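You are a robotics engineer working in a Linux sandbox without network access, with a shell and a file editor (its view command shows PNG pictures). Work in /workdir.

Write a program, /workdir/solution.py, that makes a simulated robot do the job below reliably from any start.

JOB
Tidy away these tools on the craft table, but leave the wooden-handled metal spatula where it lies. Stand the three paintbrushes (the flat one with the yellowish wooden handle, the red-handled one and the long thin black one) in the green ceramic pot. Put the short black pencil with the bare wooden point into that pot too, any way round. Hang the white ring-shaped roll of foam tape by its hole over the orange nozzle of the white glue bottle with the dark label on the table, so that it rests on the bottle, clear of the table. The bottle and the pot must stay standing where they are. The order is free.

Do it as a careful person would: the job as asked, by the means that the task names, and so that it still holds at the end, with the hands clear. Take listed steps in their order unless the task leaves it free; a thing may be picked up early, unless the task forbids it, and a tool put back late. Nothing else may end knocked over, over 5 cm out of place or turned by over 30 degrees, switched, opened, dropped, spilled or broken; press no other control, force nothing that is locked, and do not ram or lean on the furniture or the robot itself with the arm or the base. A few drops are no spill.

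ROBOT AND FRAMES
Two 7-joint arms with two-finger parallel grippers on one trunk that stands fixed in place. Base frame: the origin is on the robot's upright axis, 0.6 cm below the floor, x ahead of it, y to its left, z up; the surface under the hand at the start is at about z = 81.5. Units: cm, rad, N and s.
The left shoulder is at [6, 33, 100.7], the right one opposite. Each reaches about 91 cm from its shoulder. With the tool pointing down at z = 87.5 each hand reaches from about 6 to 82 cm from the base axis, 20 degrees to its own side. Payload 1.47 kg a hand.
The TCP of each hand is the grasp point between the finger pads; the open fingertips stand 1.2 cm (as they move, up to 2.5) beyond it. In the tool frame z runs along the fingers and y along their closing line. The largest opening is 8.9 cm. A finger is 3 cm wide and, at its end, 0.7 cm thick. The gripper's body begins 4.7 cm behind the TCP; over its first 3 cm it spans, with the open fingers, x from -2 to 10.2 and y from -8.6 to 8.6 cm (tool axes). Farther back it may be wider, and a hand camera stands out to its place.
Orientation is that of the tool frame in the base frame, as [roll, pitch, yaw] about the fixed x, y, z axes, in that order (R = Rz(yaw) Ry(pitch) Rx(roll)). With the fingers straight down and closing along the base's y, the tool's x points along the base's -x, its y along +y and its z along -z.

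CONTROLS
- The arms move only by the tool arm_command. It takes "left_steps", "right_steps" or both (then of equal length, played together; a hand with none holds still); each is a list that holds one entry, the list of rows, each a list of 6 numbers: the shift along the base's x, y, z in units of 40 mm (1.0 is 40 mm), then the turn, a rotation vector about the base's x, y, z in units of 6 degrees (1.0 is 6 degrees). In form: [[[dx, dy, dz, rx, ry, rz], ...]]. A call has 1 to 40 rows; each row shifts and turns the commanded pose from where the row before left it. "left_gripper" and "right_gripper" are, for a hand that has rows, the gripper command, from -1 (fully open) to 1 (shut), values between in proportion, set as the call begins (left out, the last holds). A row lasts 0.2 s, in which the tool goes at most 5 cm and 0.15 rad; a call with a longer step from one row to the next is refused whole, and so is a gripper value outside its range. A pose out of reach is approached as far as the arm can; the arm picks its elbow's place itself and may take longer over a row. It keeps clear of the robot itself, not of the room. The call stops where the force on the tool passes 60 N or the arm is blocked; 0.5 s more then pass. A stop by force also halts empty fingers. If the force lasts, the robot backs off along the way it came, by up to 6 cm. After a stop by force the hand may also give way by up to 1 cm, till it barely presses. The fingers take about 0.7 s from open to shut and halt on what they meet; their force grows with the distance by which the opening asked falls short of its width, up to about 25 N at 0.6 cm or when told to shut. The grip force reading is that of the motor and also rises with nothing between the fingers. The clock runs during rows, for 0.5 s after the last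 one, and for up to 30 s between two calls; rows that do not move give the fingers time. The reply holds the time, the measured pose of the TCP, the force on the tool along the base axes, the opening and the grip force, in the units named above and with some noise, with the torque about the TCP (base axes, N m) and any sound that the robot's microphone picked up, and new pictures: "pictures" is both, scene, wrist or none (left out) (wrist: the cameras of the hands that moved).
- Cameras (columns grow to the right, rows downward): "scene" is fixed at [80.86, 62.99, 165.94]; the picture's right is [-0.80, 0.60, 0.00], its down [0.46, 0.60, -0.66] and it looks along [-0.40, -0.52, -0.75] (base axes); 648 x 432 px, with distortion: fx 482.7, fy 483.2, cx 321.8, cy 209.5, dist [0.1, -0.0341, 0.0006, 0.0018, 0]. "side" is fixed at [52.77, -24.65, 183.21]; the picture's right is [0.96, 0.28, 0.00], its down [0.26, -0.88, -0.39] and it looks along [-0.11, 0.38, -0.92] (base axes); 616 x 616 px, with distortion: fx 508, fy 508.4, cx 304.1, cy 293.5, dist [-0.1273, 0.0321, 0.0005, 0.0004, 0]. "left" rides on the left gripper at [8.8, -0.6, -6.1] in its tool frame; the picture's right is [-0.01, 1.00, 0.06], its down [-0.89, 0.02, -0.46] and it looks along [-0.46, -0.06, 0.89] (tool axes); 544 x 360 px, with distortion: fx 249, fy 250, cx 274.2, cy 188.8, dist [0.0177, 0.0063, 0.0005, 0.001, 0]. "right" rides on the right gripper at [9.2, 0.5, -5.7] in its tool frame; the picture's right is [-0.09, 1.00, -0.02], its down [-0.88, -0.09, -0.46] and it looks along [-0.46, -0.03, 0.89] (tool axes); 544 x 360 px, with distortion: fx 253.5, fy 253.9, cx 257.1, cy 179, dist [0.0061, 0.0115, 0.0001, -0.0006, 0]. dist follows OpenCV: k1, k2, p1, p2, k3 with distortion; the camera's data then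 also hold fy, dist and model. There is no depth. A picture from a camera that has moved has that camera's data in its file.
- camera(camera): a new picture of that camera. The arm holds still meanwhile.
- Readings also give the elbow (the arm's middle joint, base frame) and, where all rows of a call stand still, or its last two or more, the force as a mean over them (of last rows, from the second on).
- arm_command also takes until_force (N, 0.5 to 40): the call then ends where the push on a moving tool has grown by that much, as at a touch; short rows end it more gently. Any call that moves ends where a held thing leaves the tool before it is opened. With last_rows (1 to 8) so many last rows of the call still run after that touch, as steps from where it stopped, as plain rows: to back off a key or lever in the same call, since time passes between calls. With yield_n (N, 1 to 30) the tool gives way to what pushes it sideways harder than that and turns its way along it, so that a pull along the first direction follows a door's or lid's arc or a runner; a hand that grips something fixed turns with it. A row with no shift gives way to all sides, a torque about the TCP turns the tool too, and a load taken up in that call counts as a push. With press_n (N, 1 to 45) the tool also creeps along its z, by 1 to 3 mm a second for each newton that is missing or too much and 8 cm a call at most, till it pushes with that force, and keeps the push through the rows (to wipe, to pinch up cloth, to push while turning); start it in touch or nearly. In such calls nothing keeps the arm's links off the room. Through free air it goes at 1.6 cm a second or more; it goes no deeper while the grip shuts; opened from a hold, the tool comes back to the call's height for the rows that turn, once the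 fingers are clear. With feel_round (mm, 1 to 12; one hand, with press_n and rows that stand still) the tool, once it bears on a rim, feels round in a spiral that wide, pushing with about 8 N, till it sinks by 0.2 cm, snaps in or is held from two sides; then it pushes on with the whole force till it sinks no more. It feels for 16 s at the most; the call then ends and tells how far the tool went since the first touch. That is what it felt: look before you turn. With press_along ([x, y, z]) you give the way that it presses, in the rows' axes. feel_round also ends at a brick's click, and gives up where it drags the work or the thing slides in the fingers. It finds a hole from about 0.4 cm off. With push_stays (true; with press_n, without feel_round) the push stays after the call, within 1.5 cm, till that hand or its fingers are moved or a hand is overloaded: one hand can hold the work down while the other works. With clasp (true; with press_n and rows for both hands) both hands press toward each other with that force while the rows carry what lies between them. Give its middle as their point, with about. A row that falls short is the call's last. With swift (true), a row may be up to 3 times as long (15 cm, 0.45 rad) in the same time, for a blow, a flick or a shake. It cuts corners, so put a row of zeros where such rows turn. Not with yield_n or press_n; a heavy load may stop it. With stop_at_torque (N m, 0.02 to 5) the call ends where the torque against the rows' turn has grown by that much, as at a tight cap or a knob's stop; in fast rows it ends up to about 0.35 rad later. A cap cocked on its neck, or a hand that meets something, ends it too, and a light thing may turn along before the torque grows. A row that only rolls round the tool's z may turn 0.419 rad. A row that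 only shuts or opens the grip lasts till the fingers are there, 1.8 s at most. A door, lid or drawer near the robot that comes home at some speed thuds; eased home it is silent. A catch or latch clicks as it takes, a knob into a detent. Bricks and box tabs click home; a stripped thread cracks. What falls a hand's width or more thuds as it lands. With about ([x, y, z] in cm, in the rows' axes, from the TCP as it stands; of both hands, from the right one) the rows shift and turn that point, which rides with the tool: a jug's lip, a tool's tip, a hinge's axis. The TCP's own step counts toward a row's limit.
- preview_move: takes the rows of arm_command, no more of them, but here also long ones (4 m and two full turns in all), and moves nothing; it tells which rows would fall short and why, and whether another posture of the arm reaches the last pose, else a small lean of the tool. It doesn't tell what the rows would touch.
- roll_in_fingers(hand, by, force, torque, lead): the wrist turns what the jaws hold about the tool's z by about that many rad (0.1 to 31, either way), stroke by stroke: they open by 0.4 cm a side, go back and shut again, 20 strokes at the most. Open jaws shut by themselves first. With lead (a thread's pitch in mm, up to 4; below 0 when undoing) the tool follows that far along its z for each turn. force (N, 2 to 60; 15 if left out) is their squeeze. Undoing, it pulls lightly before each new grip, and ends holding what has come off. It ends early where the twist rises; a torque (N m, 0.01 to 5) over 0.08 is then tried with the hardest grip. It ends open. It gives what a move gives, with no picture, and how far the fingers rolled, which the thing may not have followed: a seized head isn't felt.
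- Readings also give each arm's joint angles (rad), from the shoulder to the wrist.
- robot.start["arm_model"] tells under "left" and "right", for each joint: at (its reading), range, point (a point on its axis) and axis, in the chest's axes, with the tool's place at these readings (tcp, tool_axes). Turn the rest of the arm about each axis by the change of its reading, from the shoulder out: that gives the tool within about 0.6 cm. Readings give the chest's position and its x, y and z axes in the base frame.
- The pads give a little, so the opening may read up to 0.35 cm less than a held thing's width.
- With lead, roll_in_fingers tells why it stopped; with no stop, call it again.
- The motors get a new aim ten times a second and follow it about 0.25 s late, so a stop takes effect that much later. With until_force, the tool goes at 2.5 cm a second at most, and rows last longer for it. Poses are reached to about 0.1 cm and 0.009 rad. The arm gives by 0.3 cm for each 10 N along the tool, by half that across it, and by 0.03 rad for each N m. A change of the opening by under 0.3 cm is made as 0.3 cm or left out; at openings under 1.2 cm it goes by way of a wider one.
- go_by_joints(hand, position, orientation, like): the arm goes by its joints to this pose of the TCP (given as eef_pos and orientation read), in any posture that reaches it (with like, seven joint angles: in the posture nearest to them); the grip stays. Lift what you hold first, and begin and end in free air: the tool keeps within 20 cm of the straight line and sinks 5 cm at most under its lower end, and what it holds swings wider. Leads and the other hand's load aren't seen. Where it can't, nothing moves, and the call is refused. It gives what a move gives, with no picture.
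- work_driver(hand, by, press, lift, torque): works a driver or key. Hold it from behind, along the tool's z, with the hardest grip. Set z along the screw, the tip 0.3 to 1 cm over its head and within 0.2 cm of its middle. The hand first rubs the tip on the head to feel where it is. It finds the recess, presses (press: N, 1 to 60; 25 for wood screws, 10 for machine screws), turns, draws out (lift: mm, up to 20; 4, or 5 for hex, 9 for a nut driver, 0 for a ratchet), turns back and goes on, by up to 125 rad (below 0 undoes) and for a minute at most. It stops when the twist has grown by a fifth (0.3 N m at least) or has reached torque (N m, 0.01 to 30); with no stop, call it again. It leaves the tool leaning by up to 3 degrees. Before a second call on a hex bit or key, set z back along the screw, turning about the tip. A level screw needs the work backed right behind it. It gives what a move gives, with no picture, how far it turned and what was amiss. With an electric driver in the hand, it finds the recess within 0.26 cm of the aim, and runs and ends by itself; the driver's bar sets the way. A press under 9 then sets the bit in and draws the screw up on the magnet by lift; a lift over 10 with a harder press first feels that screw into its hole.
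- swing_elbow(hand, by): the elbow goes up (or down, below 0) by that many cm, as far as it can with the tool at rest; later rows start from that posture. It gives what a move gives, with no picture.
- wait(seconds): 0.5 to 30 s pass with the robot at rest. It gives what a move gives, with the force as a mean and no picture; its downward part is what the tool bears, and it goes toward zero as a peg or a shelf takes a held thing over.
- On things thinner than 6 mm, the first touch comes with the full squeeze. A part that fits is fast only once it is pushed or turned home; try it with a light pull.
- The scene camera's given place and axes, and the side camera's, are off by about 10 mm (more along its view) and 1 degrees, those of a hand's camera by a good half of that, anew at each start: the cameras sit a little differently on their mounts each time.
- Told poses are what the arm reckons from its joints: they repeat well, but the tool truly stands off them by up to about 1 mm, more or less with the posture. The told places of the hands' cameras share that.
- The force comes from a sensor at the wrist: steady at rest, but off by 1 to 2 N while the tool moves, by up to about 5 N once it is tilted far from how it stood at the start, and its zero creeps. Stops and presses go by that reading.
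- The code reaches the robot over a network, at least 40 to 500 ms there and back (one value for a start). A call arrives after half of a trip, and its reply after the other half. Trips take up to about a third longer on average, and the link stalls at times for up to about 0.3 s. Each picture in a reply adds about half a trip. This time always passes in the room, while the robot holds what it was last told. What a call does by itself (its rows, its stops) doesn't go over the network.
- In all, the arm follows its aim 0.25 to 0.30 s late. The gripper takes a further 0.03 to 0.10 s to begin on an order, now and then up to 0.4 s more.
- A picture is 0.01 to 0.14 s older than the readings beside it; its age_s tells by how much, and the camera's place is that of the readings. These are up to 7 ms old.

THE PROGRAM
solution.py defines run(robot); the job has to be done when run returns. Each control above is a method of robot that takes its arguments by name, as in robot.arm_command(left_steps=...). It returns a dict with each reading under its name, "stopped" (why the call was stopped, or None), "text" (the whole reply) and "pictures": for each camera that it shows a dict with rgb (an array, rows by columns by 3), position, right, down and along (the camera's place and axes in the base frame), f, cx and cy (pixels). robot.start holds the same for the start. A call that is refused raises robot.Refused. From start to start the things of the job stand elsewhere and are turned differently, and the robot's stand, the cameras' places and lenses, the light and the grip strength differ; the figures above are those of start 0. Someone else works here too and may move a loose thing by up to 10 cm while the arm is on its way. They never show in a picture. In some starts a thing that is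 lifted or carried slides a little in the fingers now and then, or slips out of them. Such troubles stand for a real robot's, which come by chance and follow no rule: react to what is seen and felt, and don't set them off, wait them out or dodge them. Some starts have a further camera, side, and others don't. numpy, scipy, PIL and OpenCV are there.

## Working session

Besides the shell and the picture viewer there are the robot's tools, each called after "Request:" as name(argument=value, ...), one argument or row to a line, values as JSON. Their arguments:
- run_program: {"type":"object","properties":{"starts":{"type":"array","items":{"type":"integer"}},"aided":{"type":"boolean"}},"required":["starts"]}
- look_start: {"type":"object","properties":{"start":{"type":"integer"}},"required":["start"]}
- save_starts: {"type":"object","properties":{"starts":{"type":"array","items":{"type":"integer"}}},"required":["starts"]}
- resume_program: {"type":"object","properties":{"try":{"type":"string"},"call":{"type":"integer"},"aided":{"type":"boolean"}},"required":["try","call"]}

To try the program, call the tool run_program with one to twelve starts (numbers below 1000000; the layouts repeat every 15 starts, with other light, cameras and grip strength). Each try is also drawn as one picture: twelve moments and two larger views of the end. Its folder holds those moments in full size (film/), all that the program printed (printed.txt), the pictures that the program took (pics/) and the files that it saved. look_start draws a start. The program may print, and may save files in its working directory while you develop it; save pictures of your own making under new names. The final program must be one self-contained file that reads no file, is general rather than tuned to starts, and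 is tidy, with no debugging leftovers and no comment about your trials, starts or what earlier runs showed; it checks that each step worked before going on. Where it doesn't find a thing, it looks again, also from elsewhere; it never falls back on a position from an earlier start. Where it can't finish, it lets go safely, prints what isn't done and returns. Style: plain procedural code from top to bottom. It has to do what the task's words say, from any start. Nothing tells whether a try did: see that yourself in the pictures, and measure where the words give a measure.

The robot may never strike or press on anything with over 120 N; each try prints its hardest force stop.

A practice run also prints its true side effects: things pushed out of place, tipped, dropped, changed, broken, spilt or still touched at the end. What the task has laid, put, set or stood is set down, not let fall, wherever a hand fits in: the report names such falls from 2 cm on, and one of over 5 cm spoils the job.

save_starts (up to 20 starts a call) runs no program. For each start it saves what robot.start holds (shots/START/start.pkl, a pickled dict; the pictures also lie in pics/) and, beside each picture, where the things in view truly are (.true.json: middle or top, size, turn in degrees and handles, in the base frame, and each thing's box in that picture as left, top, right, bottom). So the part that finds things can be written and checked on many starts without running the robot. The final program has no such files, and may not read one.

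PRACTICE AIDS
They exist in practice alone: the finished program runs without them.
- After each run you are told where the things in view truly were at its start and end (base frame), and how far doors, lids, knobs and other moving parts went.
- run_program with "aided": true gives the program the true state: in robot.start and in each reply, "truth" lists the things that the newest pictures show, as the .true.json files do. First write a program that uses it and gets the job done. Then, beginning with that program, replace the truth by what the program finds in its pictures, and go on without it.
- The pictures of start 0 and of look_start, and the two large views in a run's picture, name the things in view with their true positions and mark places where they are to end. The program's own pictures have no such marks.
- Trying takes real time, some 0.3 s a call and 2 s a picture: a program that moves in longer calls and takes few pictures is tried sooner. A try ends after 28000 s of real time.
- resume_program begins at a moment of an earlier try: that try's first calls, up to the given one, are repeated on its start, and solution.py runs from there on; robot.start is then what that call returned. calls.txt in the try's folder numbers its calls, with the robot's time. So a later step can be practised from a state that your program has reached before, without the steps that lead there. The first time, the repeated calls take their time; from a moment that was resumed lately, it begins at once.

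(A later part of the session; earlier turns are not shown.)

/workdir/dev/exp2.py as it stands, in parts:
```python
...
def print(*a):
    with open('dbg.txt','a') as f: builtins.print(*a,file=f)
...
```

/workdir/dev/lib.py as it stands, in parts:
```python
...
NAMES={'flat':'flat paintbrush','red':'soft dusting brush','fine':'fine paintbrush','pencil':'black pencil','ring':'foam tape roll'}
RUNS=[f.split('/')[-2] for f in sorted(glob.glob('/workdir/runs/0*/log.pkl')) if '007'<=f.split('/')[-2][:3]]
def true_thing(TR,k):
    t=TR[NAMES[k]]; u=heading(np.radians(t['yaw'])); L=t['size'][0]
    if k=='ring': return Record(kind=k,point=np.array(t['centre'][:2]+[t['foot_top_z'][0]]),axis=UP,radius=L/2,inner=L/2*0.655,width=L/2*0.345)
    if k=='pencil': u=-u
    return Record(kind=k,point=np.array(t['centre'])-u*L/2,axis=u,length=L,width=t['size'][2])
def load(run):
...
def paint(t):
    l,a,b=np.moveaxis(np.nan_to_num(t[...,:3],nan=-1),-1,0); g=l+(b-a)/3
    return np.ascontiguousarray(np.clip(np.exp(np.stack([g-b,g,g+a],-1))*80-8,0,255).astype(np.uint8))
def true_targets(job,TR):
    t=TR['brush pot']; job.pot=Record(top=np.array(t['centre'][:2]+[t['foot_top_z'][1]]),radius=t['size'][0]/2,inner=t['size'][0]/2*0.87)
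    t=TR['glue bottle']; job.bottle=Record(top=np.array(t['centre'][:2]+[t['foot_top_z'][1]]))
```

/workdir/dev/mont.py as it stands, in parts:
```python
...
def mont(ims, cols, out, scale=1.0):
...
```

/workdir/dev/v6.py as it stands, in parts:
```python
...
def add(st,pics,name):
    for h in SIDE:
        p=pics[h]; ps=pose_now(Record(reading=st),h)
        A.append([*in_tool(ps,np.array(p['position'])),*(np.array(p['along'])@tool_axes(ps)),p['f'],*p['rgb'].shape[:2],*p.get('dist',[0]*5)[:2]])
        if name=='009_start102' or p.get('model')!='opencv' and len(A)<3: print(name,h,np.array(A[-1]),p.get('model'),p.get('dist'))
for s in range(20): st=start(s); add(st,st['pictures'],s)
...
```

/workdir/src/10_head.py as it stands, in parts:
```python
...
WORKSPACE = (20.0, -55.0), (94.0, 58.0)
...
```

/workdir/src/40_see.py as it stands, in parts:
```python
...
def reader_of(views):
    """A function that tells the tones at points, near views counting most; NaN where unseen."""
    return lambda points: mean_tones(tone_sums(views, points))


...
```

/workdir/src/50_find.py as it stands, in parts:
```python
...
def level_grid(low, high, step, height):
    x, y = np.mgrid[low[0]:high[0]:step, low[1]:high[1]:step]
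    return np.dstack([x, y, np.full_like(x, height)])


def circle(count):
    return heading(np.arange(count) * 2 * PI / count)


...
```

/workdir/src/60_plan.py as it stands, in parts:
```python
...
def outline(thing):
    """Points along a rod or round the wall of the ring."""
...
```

```bash
cd /workdir && cat src/60_plan.py dev/exp2.py dev/stub.py dev/lib.py dev/ed.py dev/build_exp.sh
```

```text
# ---------------------------------------------------------------- planning
#
# A thing has a kind, a point and an axis. For a brush or the pencil the point is the end
# that goes down into the pot; for the ring it is the middle of its lower face.

def as_held(pose, thing):
    return Record(**{**vars(thing), "point": in_tool(pose, thing.point),
                     "axis": thing.axis @ tool_axes(pose)})


def as_placed(pose, held):
    return Record(**{**vars(held), "point": in_base(pose, held.point),
                     "axis": tool_axes(pose) @ held.axis})


def outline(thing):
    """Points along a rod or round the wall of the ring."""
    if thing.kind != "ring":
        return thing.point + np.linspace(0.4, thing.length - 0.4, 13)[:, None] * thing.axis
    tip = Rotation.align_vectors([thing.axis], [UP])[0]
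    wall = heading(np.arange(14) * PI / 7) * (thing.radius + thing.inner) / 2
    return thing.point + tip.apply(wall + 0.4 * UP)


def loose_opening(thing):
    return thing.width + (1.5 if thing.kind == "ring" else 1.1)


def grasp_pose(job, spot, pitch, yaw):
    """Fingertips on the table, with the low part of the pads at the spot."""
    pose = pose_for(spot, pitch, yaw, [np.clip(3.5 * pitch, -1.15, 1.15), 0.0, FINGER_END - 0.3])
    pose[2] = job.table + FINGER_END * np.cos(pitch) + (FINGER_HALF_WIDTH - 0.1) * abs(np.sin(pitch))
    return pose


def ring_grasps(job, ring):
    """Grasps (cost, pose) on the wall of the ring, leaning so as to leave room for the nozzle."""
    wall = (ring.radius + ring.inner) / 2
    return [(0.0, grasp_pose(job, ring.point + wall * heading(yaw + side * PI / 2), CAMERA_DOWN, yaw))
            for yaw in np.arange(12) * PI / 6 for side in (-1, 1)]


def rod_grasps(job, rod, places):
    """Grasps (cost, pose) across a rod, at the given distances from its lower end."""
    return [(abs(pitch) * 2 + (side < 0) * 0.5,
             grasp_pose(job, rod.point + place * rod.axis, pitch, bearing(side * rod.axis)))
            for place in places for side in (1, -1) for pitch in (0.0, 0.25, -0.25, -0.5)]


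def approaches(job, grasps, opening):
    """The ways in which a hand can come down to the grasps, the easiest first."""
    found = []
    balls = hand_balls(opening)
    swivels = np.array([0.0, -0.5, 0.5])
    for hand in SIDE:
        ways = np.array([[pose, shifted(pose, 3 * UP), hover, aloft(job, hand, hover)]
                         for _, pose in grasps for hover in [shifted(pose, HOVER * UP)]])
        ways = np.repeat(ways, len(swivels), axis=0)
        swivel = np.tile(swivels, len(grasps))
        joints = posture(job.arms[hand], ways[:, 0], swivel)
        low, at_hover = rehearse(job, hand, joints, ways[:, :3], balls)
        low = np.maximum(low, strain(job, hand, joints, ways[:, 0], balls))
        high, at_top = rehearse(job, hand, at_hover, ways[:, 2:], balls)
        costs = (np.maximum(low, high) + np.abs(swivel)).reshape(len(grasps), -1)
        for number, (cost, _) in enumerate(grasps):
            row = number * len(swivels) + costs[number].argmin()
            found.append(Record(cost=cost + costs[number].min(), hand=hand, grasp=ways[row, 0],
                                hover=ways[row, 2], top=ways[row, 3],
                                hover_joints=at_hover[row], top_joints=at_top[row]))
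    return sorted((one for one in found if np.isfinite(one.cost)), key=lambda one: one.cost)


def pot_endings(job, rod):
    """Endings (cost, over, down, away) that stand a held rod in the pot, leaning off the hand."""
    pot, is_pencil = job.pot, rod.kind == "pencil"
    side = np.sign(rod.axis[0])
    tilt = 0.45 if is_pencil else 0.33
    pitch = wrap(side * tilt - PI / 2 - np.arctan2(rod.axis[2], rod.axis[0]))
    balls = hand_balls(loose_opening(rod))
    waiting = [outline(thing) for thing in job.lying.values() if thing.kind != rod.kind]
    endings = []
    for toward, lane in itertools.product(np.radians(np.arange(-120, 121, 20)),
                                          [0.0] if is_pencil else [-0.38, 0.38]):
        yaw = toward if side > 0 else toward + PI
        aside = lane * pot.inner * heading(toward + PI / 2)
        back = np.sqrt((pot.inner - 1.0) ** 2 - aside @ aside) * heading(toward)
        foot = np.append(pot.top[:2], job.table + 0.8) + aside - back
        down = pose_for(foot, pitch, yaw, rod.point)
        lifts = np.arange(0.0, 8.0, 0.2)
        gaps = pot_distance(pot, in_base(down, balls[:, :3]) + lifts[:, None, None] * UP) - balls[:, 3]
        short = max(lifts[gaps.min(axis=1) < 0.3], default=-0.2) + 0.2
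        down = shifted(down, short * UP)
        shaft = outline(as_placed(down, rod))
        head = pot.top + 7.0 * heading(toward)
        cost = 0.5 * abs(toward) + 2 * short
        cost += sum(3 * max(1.5 - segment_distance(shaft, *ends).min(), 0) for ends in job.standing)
        if not is_pencil:
            cost += sum(0.4 * max(11 - norm((points[7] - head)[:2]), 0) for points in waiting)
        if short < 1.5:
            endings.append((cost, pose_for(pot.top + aside / 2 + 2.5 * UP, pitch, yaw, rod.point),
                            down, shifted(down, UP - 6 * tool_axes(down)[:, 2])))
    return endings


def bottle_endings(job, ring):
    """Endings that thread the held ring over the nozzle, down to the bottle's shoulders."""
    top = job.bottle.top
    tall = top[2] - job.table
    pitch = wrap(-PI / 2 - np.arctan2(ring.axis[2], ring.axis[0]))
    free_middle = ring.point + [0.0, 0.45 * np.sign(ring.point[1]), 0.0]
    endings = []
    for yaw in np.arange(12) * PI / 6:
        down = pose_for(top - 0.32 * tall * UP, pitch, yaw, free_middle)
        endings.append((0.0, pose_for(top + 2.0 * UP, pitch, yaw, free_middle),
                        down, shifted(down, -9 * tool_axes(down)[:, 2])))
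    return endings


def carry(job, hand, joints, start, held, endings, target):
    """The easiest way from a start to one of the endings: its cost and its waypoints."""
    arm = job.arms[hand]
    ways, costs = [], []
    for lift in (0.0, 7.0, 14.0, 22.0):
        raised = drawn_in(arm, shifted(start, lift * UP)) if lift else start
        for cost, *last in endings:
            turn = wrap(last[0][5] - start[5])
            above = max(min(raised[2] + 4, job.table + 36) - last[0][2], 0.0) if lift else 0.0
            last = np.array([shifted(last[0], above * UP)] + last)
            for turned in (turn, turn - np.copysign(2 * PI, turn)):
                if abs(turned) < 5.5:
                    last[:, 5] = start[5] + turned
                    ways.append(np.vstack([start, raised, last]))
                    costs.append(cost + 0.08 * lift + 0.3 * abs(turned))
    if not ways:
        return np.inf, None
    ways, balls = np.array(ways), hand_balls(loose_opening(held))
    load = np.vstack([balls, np.insert(outline(held), 3, 0.7, axis=1)])
    free, joints = rehearse(job, hand, joints, ways[:, :4], load)
    costs = np.array(costs) + free
    fine = np.isfinite(costs)
    if fine.any():
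        leaving = [[*way[3:], aloft(job, hand, way[5])] for way in ways[fine]]
        costs[fine] += rehearse(job, hand, joints[fine], leaving, balls, ignore=target)[0]
    return costs.min(), ways[costs.argmin()]


def endings_for(job, held, target):
    return {"pot": pot_endings, "bottle": bottle_endings, "table": table_endings}[target](job, held)


def best_plan(job, thing, grasps, target):
    """The easiest grasp together with a way to the target, or None."""
    best = None
    for plan in approaches(job, grasps, loose_opening(thing))[:14]:
        if best and plan.cost > best.total - 1.5:
            break
        held = as_held(plan.grasp, thing)
        cost, plan.way = carry(job, plan.hand, plan.hover_joints, plan.hover, held,
                               endings_for(job, held, target), target)
        plan.target, plan.total = target, plan.cost + cost
        if plan.total < (best.total if best else np.inf):
            best = plan
    return best


def table_endings(job, rod):
    """Endings that lay a held rod on a roomy part of the table, to be taken anew."""
    side = np.sign(rod.axis[0])
    pitch = -np.arctan2(side * rod.axis[2], side * rod.axis[0])
    x, y, toward = np.mgrid[40:65:2.0, -34:35:2.0, -PI / 2:PI / 2 + 0.1:PI / 4].reshape(3, -1)
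    middles = np.stack([x, y, np.full_like(x, job.table + rod.width / 2)], axis=1)
    points = middles[:, None] + np.linspace(-0.5, 0.5, 9)[:, None] * rod.length * heading(toward)[:, None]
    margin = np.minimum(bare_margin(job, points), room_around(job, points, None)).min(axis=1)
    for other in job.lying.values():
        if other.kind != rod.kind:
            margin = np.minimum(margin, norm(points[:, :, None] - outline(other)).min(axis=(1, 2)))
    headroom = room_around(job, middles + 10 * UP, None)
    costs = np.maximum(6 - margin, 0) + 0.7 * np.maximum(14 - headroom, 0)
    costs += 0.03 * norm(middles - job.pot.top) + 0.3 * np.abs(toward) + 100 * (margin < 2.5)
    endings = []
    while len(endings) < 12 and costs.min() < 100:
        best = costs.argmin()
        down = pose_for(points[best, 0], pitch, toward[best] + (side < 0) * PI, rod.point)
        endings.append((costs[best], shifted(down, HOVER * UP), down, shifted(down, HOVER * UP)))
        costs[(norm(middles - middles[best]) < 7) & (np.abs(toward - toward[best]) < 1)] = 100
    return endings


def plan_for(job, thing):
    """A plan that puts the thing away, or else one that lays it where it is easier to take."""
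    if thing.kind == "ring":
        return best_plan(job, thing, ring_grasps(job, thing), "bottle")
    deep = job.pot.top[2] - job.table
    if thing.kind == "pencil":
        high, anywhere = [thing.length - 0.6], np.array([0.3, 0.55, 0.85]) * thing.length
    else:
        high, anywhere = [deep + 0.3, deep + 1.5], np.array([0.12, 0.25, 0.45, 0.68]) * thing.length
    direct = best_plan(job, thing, rod_grasps(job, thing, high), "pot")
    if direct and (direct.cost < 4.0 or thing.kind in job.laid_anew):
        return direct
    grasps = [(cost + 2 * abs(place / thing.length - 0.55), pose)
              for place in anywhere for cost, pose in rod_grasps(job, thing, [place])]
    detour = best_plan(job, thing, grasps, "table")
    return detour if detour and (not direct or detour.cost + 1.5 < direct.cost) else direct


LOG=[]
def print(*a):
    with open('dbg.txt','a') as f: builtins.print(*a,file=f)
def snap(job,cam,tag):
    r=job.robot.camera(camera=cam); upd(r)
    LOG.append(dict(tag=tag,pictures=r['pictures'],truth=r.get('truth'),all=dict(TR),reading={k:v for k,v in job.reading.items() if k not in('pictures','truth','arm_model')}))
    return {t['name']:t for t in r.get('truth',[])}
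def inhand(job,hand,k,held,tag):
    seen={}
    for c in ('scene',hand): seen.update(snap(job,c,f'{k} {tag} {hand}'))
    t=seen.get(NAMES[k]); p=pose_now(job,hand)
    mid=held.point+held.axis*(0.42 if k=='ring' else held.length/2)
    if t:
        off=in_tool(p,np.array(t['centre']))-mid
        print('  ','SLID' if norm(off)>0.35 else 'ok',k,tag,off.round(2),'tilt',t['tilt'],'exp',np.degrees(np.arcsin((tool_axes(p)@held.axis)[2])).round(),'axis',held.axis.round(1),'w',opening_now(job,hand),job.reading['t'])
def run(robot):
    st=robot.start; upd(st)
    LOG.append(dict(tag='start',pictures=st['pictures'],truth=st['truth'],all=dict(TR),reading={k:v for k,v in st.items() if k not in('pictures','truth')}))
    job=true_job(st); job.robot=robot
    try:
        for h in SIDE: park(job,h)
        zt=job.table
        for hand,s in (('right',-1),('left',1)):
            for x,y,z,pitch,yaw in [(46,26,35,-0.47,0),(38,8,25,-0.47,-0.9),(54,6,25,-0.47,0),(72,8,25,-0.55,0),(62,30,25,-0.47,0),(56,16,25,0.1,0),(42,28,25,-0.47,1.57)]:
                move(job,hand,[np.array([x,y*s,zt+z,0,pitch,yaw*s])]); snap(job,hand,'survey')
            park(job,hand)
        for k in ('ring','pencil','fine','flat','red'):
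          for attempt in range(4):
            thing=job.lying[k]=true_thing(k); true_targets(job)
            p=plan_for(job,thing)
            if not p: print(k,'NO PLAN'); break
            hand=p.hand
            print(k,hand,p.target,'pitch',p.grasp[4],'cost',round(p.total,1),'T',job.reading['t'])
            try:
                travel(job,hand,p.top,p.top_joints)
                set_opening(job,hand,loose_opening(thing))
                move(job,hand,[p.hover]); snap(job,hand,f'{k} hover')
                if norm(true_thing(k).point-thing.point)>0.5: print('   MOVED',k,thing.point,true_thing(k).point); continue
                move(job,hand,[shifted(p.grasp,0.6*UP)],2.5)
                hit=feel(job,hand,shifted(p.grasp,-0.6*UP),0.08,3)
                print('   touch',hit,(pose_now(job,hand)-p.grasp)[:3].round(2))
                snap(job,hand,f'{k} down'); snap(job,'scene',f'{k} down')
                if norm(true_thing(k).point-thing.point)>0.5: print('   MOVED LATE',k,thing.point,true_thing(k).point); move(job,hand,[p.hover]); continue
                set_opening(job,hand,0); print('   shut',opening_now(job,hand),job.reading[hand+'_gripper_force'])
                snap(job,hand,f'{k} shut')
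                if opening_now(job,hand)<0.2: set_opening(job,hand,2); move(job,hand,[p.hover]); continue
                held=as_held(pose_now(job,hand),true_thing(k))
                move(job,hand,[p.hover],2.5); inhand(job,hand,k,held,'lifted')
                move(job,hand,p.way[:4]); inhand(job,hand,k,held,'over'); snap(job,'left' if hand=='right' else 'right',f'{k} watch')
                if p.target=='table': move(job,hand,[shifted(p.way[4],0.6*UP)],2.5)
                hit=feel(job,hand,p.way[4],0.1 if p.target=='table' else 0.45,3); print('   in',job.reading['stopped'],(pose_now(job,hand)-p.way[4])[:3].round(2)); inhand(job,hand,k,held,'in')
                z0=TR[NAMES[k]]['centre'][2]
                set_opening(job,hand,opening_now(job,hand)+(0.6 if k=='ring' else 1.1)); move(job,hand,[p.way[5]],2)
                rise(job,hand)
                if p.target!='table':
                    top=getattr(job,p.target).top
                    for dx in ((0,) if k in('ring','pencil') else (0,-9)):
                        ps=drawn_in(job.arms[hand],pose_for(np.append(top[:2],job.table+38)+[dx,0,0],CAMERA_DOWN,0.,[9,0,-6]))
                        if dx==0: travel(job,hand,ps,posture(job.arms[hand],ps[None])[0])
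                        else: move(job,hand,[ps])
                        snap(job,hand,f'{k} after')
                snap(job,'scene',f'{k} after')
                t=TR[NAMES[k]]; old=(job.pot.top,job.bottle.top); true_targets(job)
                print('   END',k,p.target,'fall',round(z0-t['centre'][2],1),'yaw',t['yaw'],'tilt',t['tilt'],(np.array(t['foot_top_z'])-job.table).round(1),'moved',norm(job.pot.top-old[0]).round(1),norm(job.bottle.top-old[1]).round(1))
                if p.target=='table': job.laid_anew.add(k); continue
                del job.lying[k]
                if k not in('ring','pencil'):
                    a=np.radians(t['tilt']); u=heading(np.radians(t['yaw']))*np.cos(a)+UP*np.sin(a); c=np.array(t['centre'])
                    job.standing.append((c-u*thing.length/2,c+u*thing.length/2))
                break
            except Trouble as e:
                print('   TROUBLE',k,e,opening_now(job,hand),(pose_now(job,hand)[:3]-job.table*UP).round(1),job.reading['t'],[l for l in job.reading['text'].split('\n') if 'sound' in l]); rise(job,hand); snap(job,'scene','trouble'); t=TR[NAMES[k]]; print('    TROUBLE',t['centre'],t['yaw'],t['tilt'])
    finally:
        pickle.dump(LOG,open('log.pkl','wb'))
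# ---- truth stubs
import pickle, time, builtins
NAMES={'flat':'flat paintbrush','red':'soft dusting brush','fine':'fine paintbrush','pencil':'black pencil','ring':'foam tape roll'}
TR={}
def upd(r):
    for t in r.get('truth',[]): TR[t['name']]=t
def true_thing(k):
    t=TR[NAMES[k]]; u=heading(np.radians(t['yaw'])); L=t['size'][0]
    if k=='ring': return Record(kind=k,point=np.array(t['centre'][:2]+[t['foot_top_z'][0]]),axis=UP,radius=L/2,inner=L/2*0.655,width=L/2*0.345)
    if k=='pencil': u=-u
    return Record(kind=k,point=np.array(t['centre'])-u*L/2,axis=u,length=L,width=t['size'][2])
def true_job(st):
    job=Record(reading=st,arms={h:arm_model(st,h) for h in SIDE},table=TR['brush pot']['foot_top_z'][0],standing=[],least_room=0.5,laid_anew=set(),
        clutter=Record(corner=np.zeros(3),step=1,distance=np.full((1,1,1),99.)),lying={k:true_thing(k) for k in NAMES})
    true_targets(job); return job
def true_targets(job):
    t=TR['brush pot']; job.pot=Record(top=np.array(t['centre'][:2]+[t['foot_top_z'][1]]),radius=t['size'][0]/2,inner=t['size'][0]/2*0.87)
    t=TR['glue bottle']; job.bottle=Record(top=np.array(t['centre'][:2]+[t['foot_top_z'][1]]))
def bare_margin(job,points):
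    t=TR['paste spatula']; u=heading(np.radians(t['yaw']+180-27))
    d=(np.array(t['centre'])-points)@u
    return np.minimum(d-14,44-d)
import glob,pickle,os,sys,time
sys.path.insert(0,'/workdir/dev')
for f in sorted(glob.glob('/workdir/src/*.py')): exec(compile(open(f).read(),f,'exec'))
from mont import mont
np.set_printoptions(precision=2,suppress=True,linewidth=160)
NAMES={'flat':'flat paintbrush','red':'soft dusting brush','fine':'fine paintbrush','pencil':'black pencil','ring':'foam tape roll'}
RUNS=[f.split('/')[-2] for f in sorted(glob.glob('/workdir/runs/0*/log.pkl')) if '007'<=f.split('/')[-2][:3]]
def true_thing(TR,k):
    t=TR[NAMES[k]]; u=heading(np.radians(t['yaw'])); L=t['size'][0]
    if k=='ring': return Record(kind=k,point=np.array(t['centre'][:2]+[t['foot_top_z'][0]]),axis=UP,radius=L/2,inner=L/2*0.655,width=L/2*0.345)
    if k=='pencil': u=-u
    return Record(kind=k,point=np.array(t['centre'])-u*L/2,axis=u,length=L,width=t['size'][2])
def load(run):
    L=pickle.load(open(f'/workdir/runs/{run}/log.pkl','rb'))
    TR={}; views=[]; c=f'/workdir/dev/out/cal_{run}.pkl'
    mounts=pickle.load(open(c,'rb'))[1] if os.path.exists(c) else dict(left=np.zeros(6),right=np.zeros(6))
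    for e in L:
        TR={**TR,**{t['name']:t for t in e['truth'] or []}}
        for n,p in e['pictures'].items():
            if n in SIDE and e['tag']!='start':
                v=make_view(Record(reading=e['reading'],mounts=mounts,table_tones=dict(left=0,right=0)),n,p); v.tag=e['tag']; v.truth=TR; v.reading=e['reading']; views.append(v)
                j=Record(reading=e['reading']); v.pose=pose_now(j,n); v.opening=opening_now(j,n)
    st=L[0]['reading']
    job=Record(table=min(st[h+'_eef_pos'][2] for h in SIDE)-32,reading=st,true_table=TR['brush pot']['foot_top_z'][0])
    c=f'/workdir/dev/out/cal_{run}.pkl'
    if not os.path.exists(c):
        g=job.table; t=time.time(); calibrate(job,[v for v in views if v.tag=='survey']); print(run,round(g,1),round(job.table,2),job.true_table,round(time.time()-t,1),len([v for v in views if v.tag=='survey']))
        pickle.dump((job.table,job.mounts),open(c,'wb'))
    job.table,job.mounts=pickle.load(open(c,'rb'))
    for v in views: mounted(v,job.mounts[v.hand])
    job.survey=[v for v in views if v.tag=='survey']
    job.table_tones=dict(left=0,right=0); balance(job,job.survey)
    for v in views:
        if v.tag!='survey': v.tones-=job.table_tones[v.hand]*v.tones[...,3:]
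    return job,views
def paint(t):
    l,a,b=np.moveaxis(np.nan_to_num(t[...,:3],nan=-1),-1,0); g=l+(b-a)/3
    return np.ascontiguousarray(np.clip(np.exp(np.stack([g-b,g,g+a],-1))*80-8,0,255).astype(np.uint8))
def true_targets(job,TR):
    t=TR['brush pot']; job.pot=Record(top=np.array(t['centre'][:2]+[t['foot_top_z'][1]]),radius=t['size'][0]/2,inner=t['size'][0]/2*0.87)
    t=TR['glue bottle']; job.bottle=Record(top=np.array(t['centre'][:2]+[t['foot_top_z'][1]]))
def sub(f,a,b):
    f='/workdir/'+f; s=open(f).read(); assert s.count(a)==1,(f,a,s.count(a)); open(f,'w').write(s.replace(a,b))
def redef(f,name,text):
    """replace top-level def `name` by text"""
    import re
    f='/workdir/'+f; s=open(f).read(); a=s.index('def '+name+'(')
    m=re.search(r'\n\n\n(?=\S|$)',s[a:]); b=a+m.end() if m else len(s)
    open(f,'w').write(s[:a]+(text.strip('\n')+'\n\n\n' if text else '')+s[b:])
cd /workdir; cat src/10_head.py src/20_arm.py src/30_move.py src/60_plan.py dev/stub.py dev/exp2.py > solution.py
```

View /workdir/start0/pics/000_side.png

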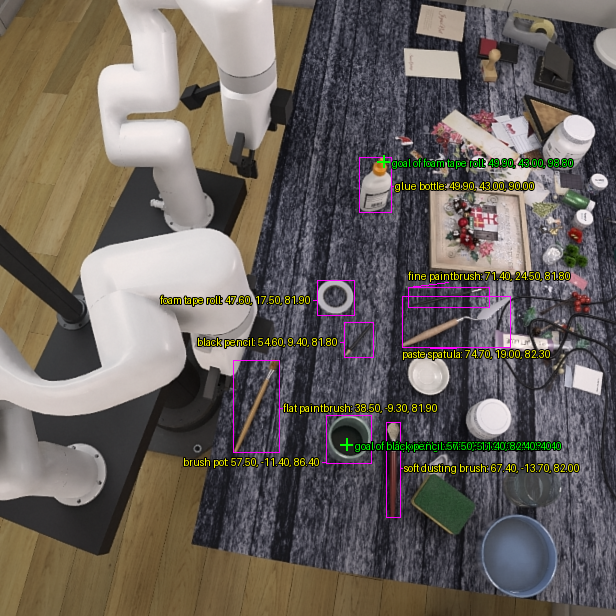

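```bash
cd /workdir && cat dev/v12.py dev/truth.py dev/show.py dev/mont.py dev/exp3.py; python -c "
import json,glob
seen={}
for f in glob.glob('shots/0/pics/*.true.json'):
    for t in json.load(open(f)): seen[t['name']]=t
for n,t in seen.items(): print(n,t.get('centre'),t.get('size'),t.get('foot_top_z'))
"
```

```text
from lib import *
ims=[]
for r in ['010_start102','010_start114','009_start104']:
    job,views=load(r); true_targets(job,job.survey[-1].truth)
    S=map_clutter(job,job.survey); H=(S*np.arange(1,15)[:,None,None]).max(0)
    P=paint(reader_of(job.survey)(level_grid(*WORKSPACE,0.5,job.table)))
    ims+=[P,cv2.applyColorMap(np.uint8(H*18),cv2.COLORMAP_TURBO)]
mont(ims,2,'out/m.png',2.5)
import json,glob,pickle
def truth(s):
    d={}
    for f in glob.glob(f'/workdir/shots/{s}/pics/*.true.json'):
        for t in json.load(open(f))['things']: d[t['name']]=t
    return d
def start(s): return pickle.load(open(f'/workdir/shots/{s}/start.pkl','rb'))
import sys,pickle,cv2,numpy as np,re
from mont import mont
# show.py COLS SCALE run:regex[:cam] ...
ims=[]
for a in sys.argv[3:]:
    run,pat,*cam=a.split(':')
    L=pickle.load(open(f'/workdir/runs/{run}/log.pkl','rb'))
    for e in L:
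        if re.search(pat,e['tag']):
            for n,p in e['pictures'].items():
                if cam and not re.search(cam[0],n): continue
                im=p['rgb'][...,::-1].copy(); cv2.putText(im,run[4:]+' '+e['tag'],(3,12),0,0.45,(0,255,255),1); ims.append(im)
mont(ims,int(sys.argv[1]),'/workdir/dev/out/m.png',float(sys.argv[2]))
import sys, cv2, numpy as np
def mont(ims, cols, out, scale=1.0):
    h=max(i.shape[0] for i in ims); w=max(i.shape[1] for i in ims)
    rows=(len(ims)+cols-1)//cols
    M=np.zeros((rows*h,cols*w,3),np.uint8)
    for k,i in enumerate(ims):
        if i.ndim==2: i=cv2.cvtColor(i,cv2.COLOR_GRAY2BGR)
        M[k//cols*h:k//cols*h+i.shape[0],k%cols*w:k%cols*w+i.shape[1]]=i
    if scale!=1: M=cv2.resize(M,None,fx=scale,fy=scale,interpolation=cv2.INTER_AREA if scale<1 else cv2.INTER_CUBIC)
    cv2.imwrite(out,M)
if __name__=='__main__':
    ims=[]
    for f in sys.argv[3:]:
        i=cv2.imread(f); cv2.putText(i,f.split('/')[-1],(3,12),0,0.45,(0,255,255),1); ims.append(i)
    mont(ims,int(sys.argv[1]),'/workdir/dev/out/m.png',float(sys.argv[2]))
def fend(w): return np.sqrt(5.5**2-(w/2-0.9)**2)-3.0
def run(robot):
    job=Record(robot=robot,reading=robot.wait(seconds=0.5)); hand='left'
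    upd(robot.camera(camera='scene')); upd(robot.camera(camera=hand))
    job.table=73.42; yaw=pose_now(job,hand)[5]
    tip=np.array([48.7,20.7,88.95])
    for mode,pitch,ask in [('wall',-0.47,1.3),('wall',0,1.6),('wall',0,0),('out',0,6.8),('out',0,6.4),('out',-0.3,6.5)]:
        upd(robot.camera(camera=hand))
        ring=true_thing('ring'); op=2.9 if mode=='wall' else 7.9
        off=(ring.radius+ring.inner)/2-0.15 if mode=='wall' else 0
        g=grasp_pose(job,ring.point-off*heading(yaw+PI/2),pitch,yaw)
        g=shifted(g,(2.5-fend(ask))*tool_axes(g)[:,2]+0.1*UP)
        set_opening(job,hand,op); move(job,hand,[shifted(g,4*UP),shifted(g,1*UP)]); hit=feel(job,hand,g,0.2,3)
        set_opening(job,hand,ask); print(mode,pitch,ask,hit,opening_now(job,hand),job.reading[hand+'_gripper_force'],job.reading[hand+'_wrist_force'])
        try:
            move(job,hand,[shifted(g,19*UP)]); upd(robot.camera(camera=hand)); print('  ',opening_now(job,hand),job.reading[hand+'_gripper_force'],TR['foam tape roll'])
            o=pose_for(tip+2*UP-(0.2 if mode=='wall' else 0)*heading(yaw+PI/2),pitch,yaw,in_tool(g,ring.point))
            move(job,hand,[o]); hit=feel(job,hand,shifted(o,-8.5*UP),0.25,2); print('   in',hit,(pose_now(job,hand)-o)[2]+2,(np.array([heading(yaw),heading(yaw+PI/2),UP])@job.reading[hand+'_moment']*100).round()); upd(robot.camera(camera=hand)); print('  ',TR['foam tape roll'])
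            move(job,hand,[o,shifted(g,19*UP),shifted(g,UP)]); feel(job,hand,g,0.2,3)
        except Trouble as e: print(e)
        set_opening(job,hand,op); move(job,hand,[shifted(g,5*UP)])Traceback (most recent call last):
  File "<string>", line 5, in <module>
    for t in json.load(open(f)): seen[t['name']]=t
                                      ~^^^^^^^^
TypeError: string indices must be integers, not 'str'
```

```bash
cd /workdir/dev && cat > v13.py <<'E'
from lib import *
ims=[]
for r in [r for r in RUNS if r[:3] in('009','010') and r!='009_start102']:
    job,views=load(r); T=job.survey[-1].truth; true_targets(job,T)
    P=paint(reader_of(job.survey)(level_grid(*WORKSPACE,0.3,job.table)))
    px=lambda p:tuple(int(v) for v in ((p[:2]-WORKSPACE[0])/0.3)[::-1])
    for k in NAMES:
        for p in outline(true_thing(T,k)): cv2.circle(P,px(p),1,(0,255,255),-1)
    cv2.circle(P,px(job.pot.top),12,(0,255,0),1); cv2.circle(P,px(job.bottle.top),9,(0,0,255),1)
    cv2.putText(P,r[9:],(3,12),0,0.45,(0,255,255),1)
    ims.append(P)
mont(ims,4,'out/m.png',1)
E
python v13.py
```

```text
(no output)
```

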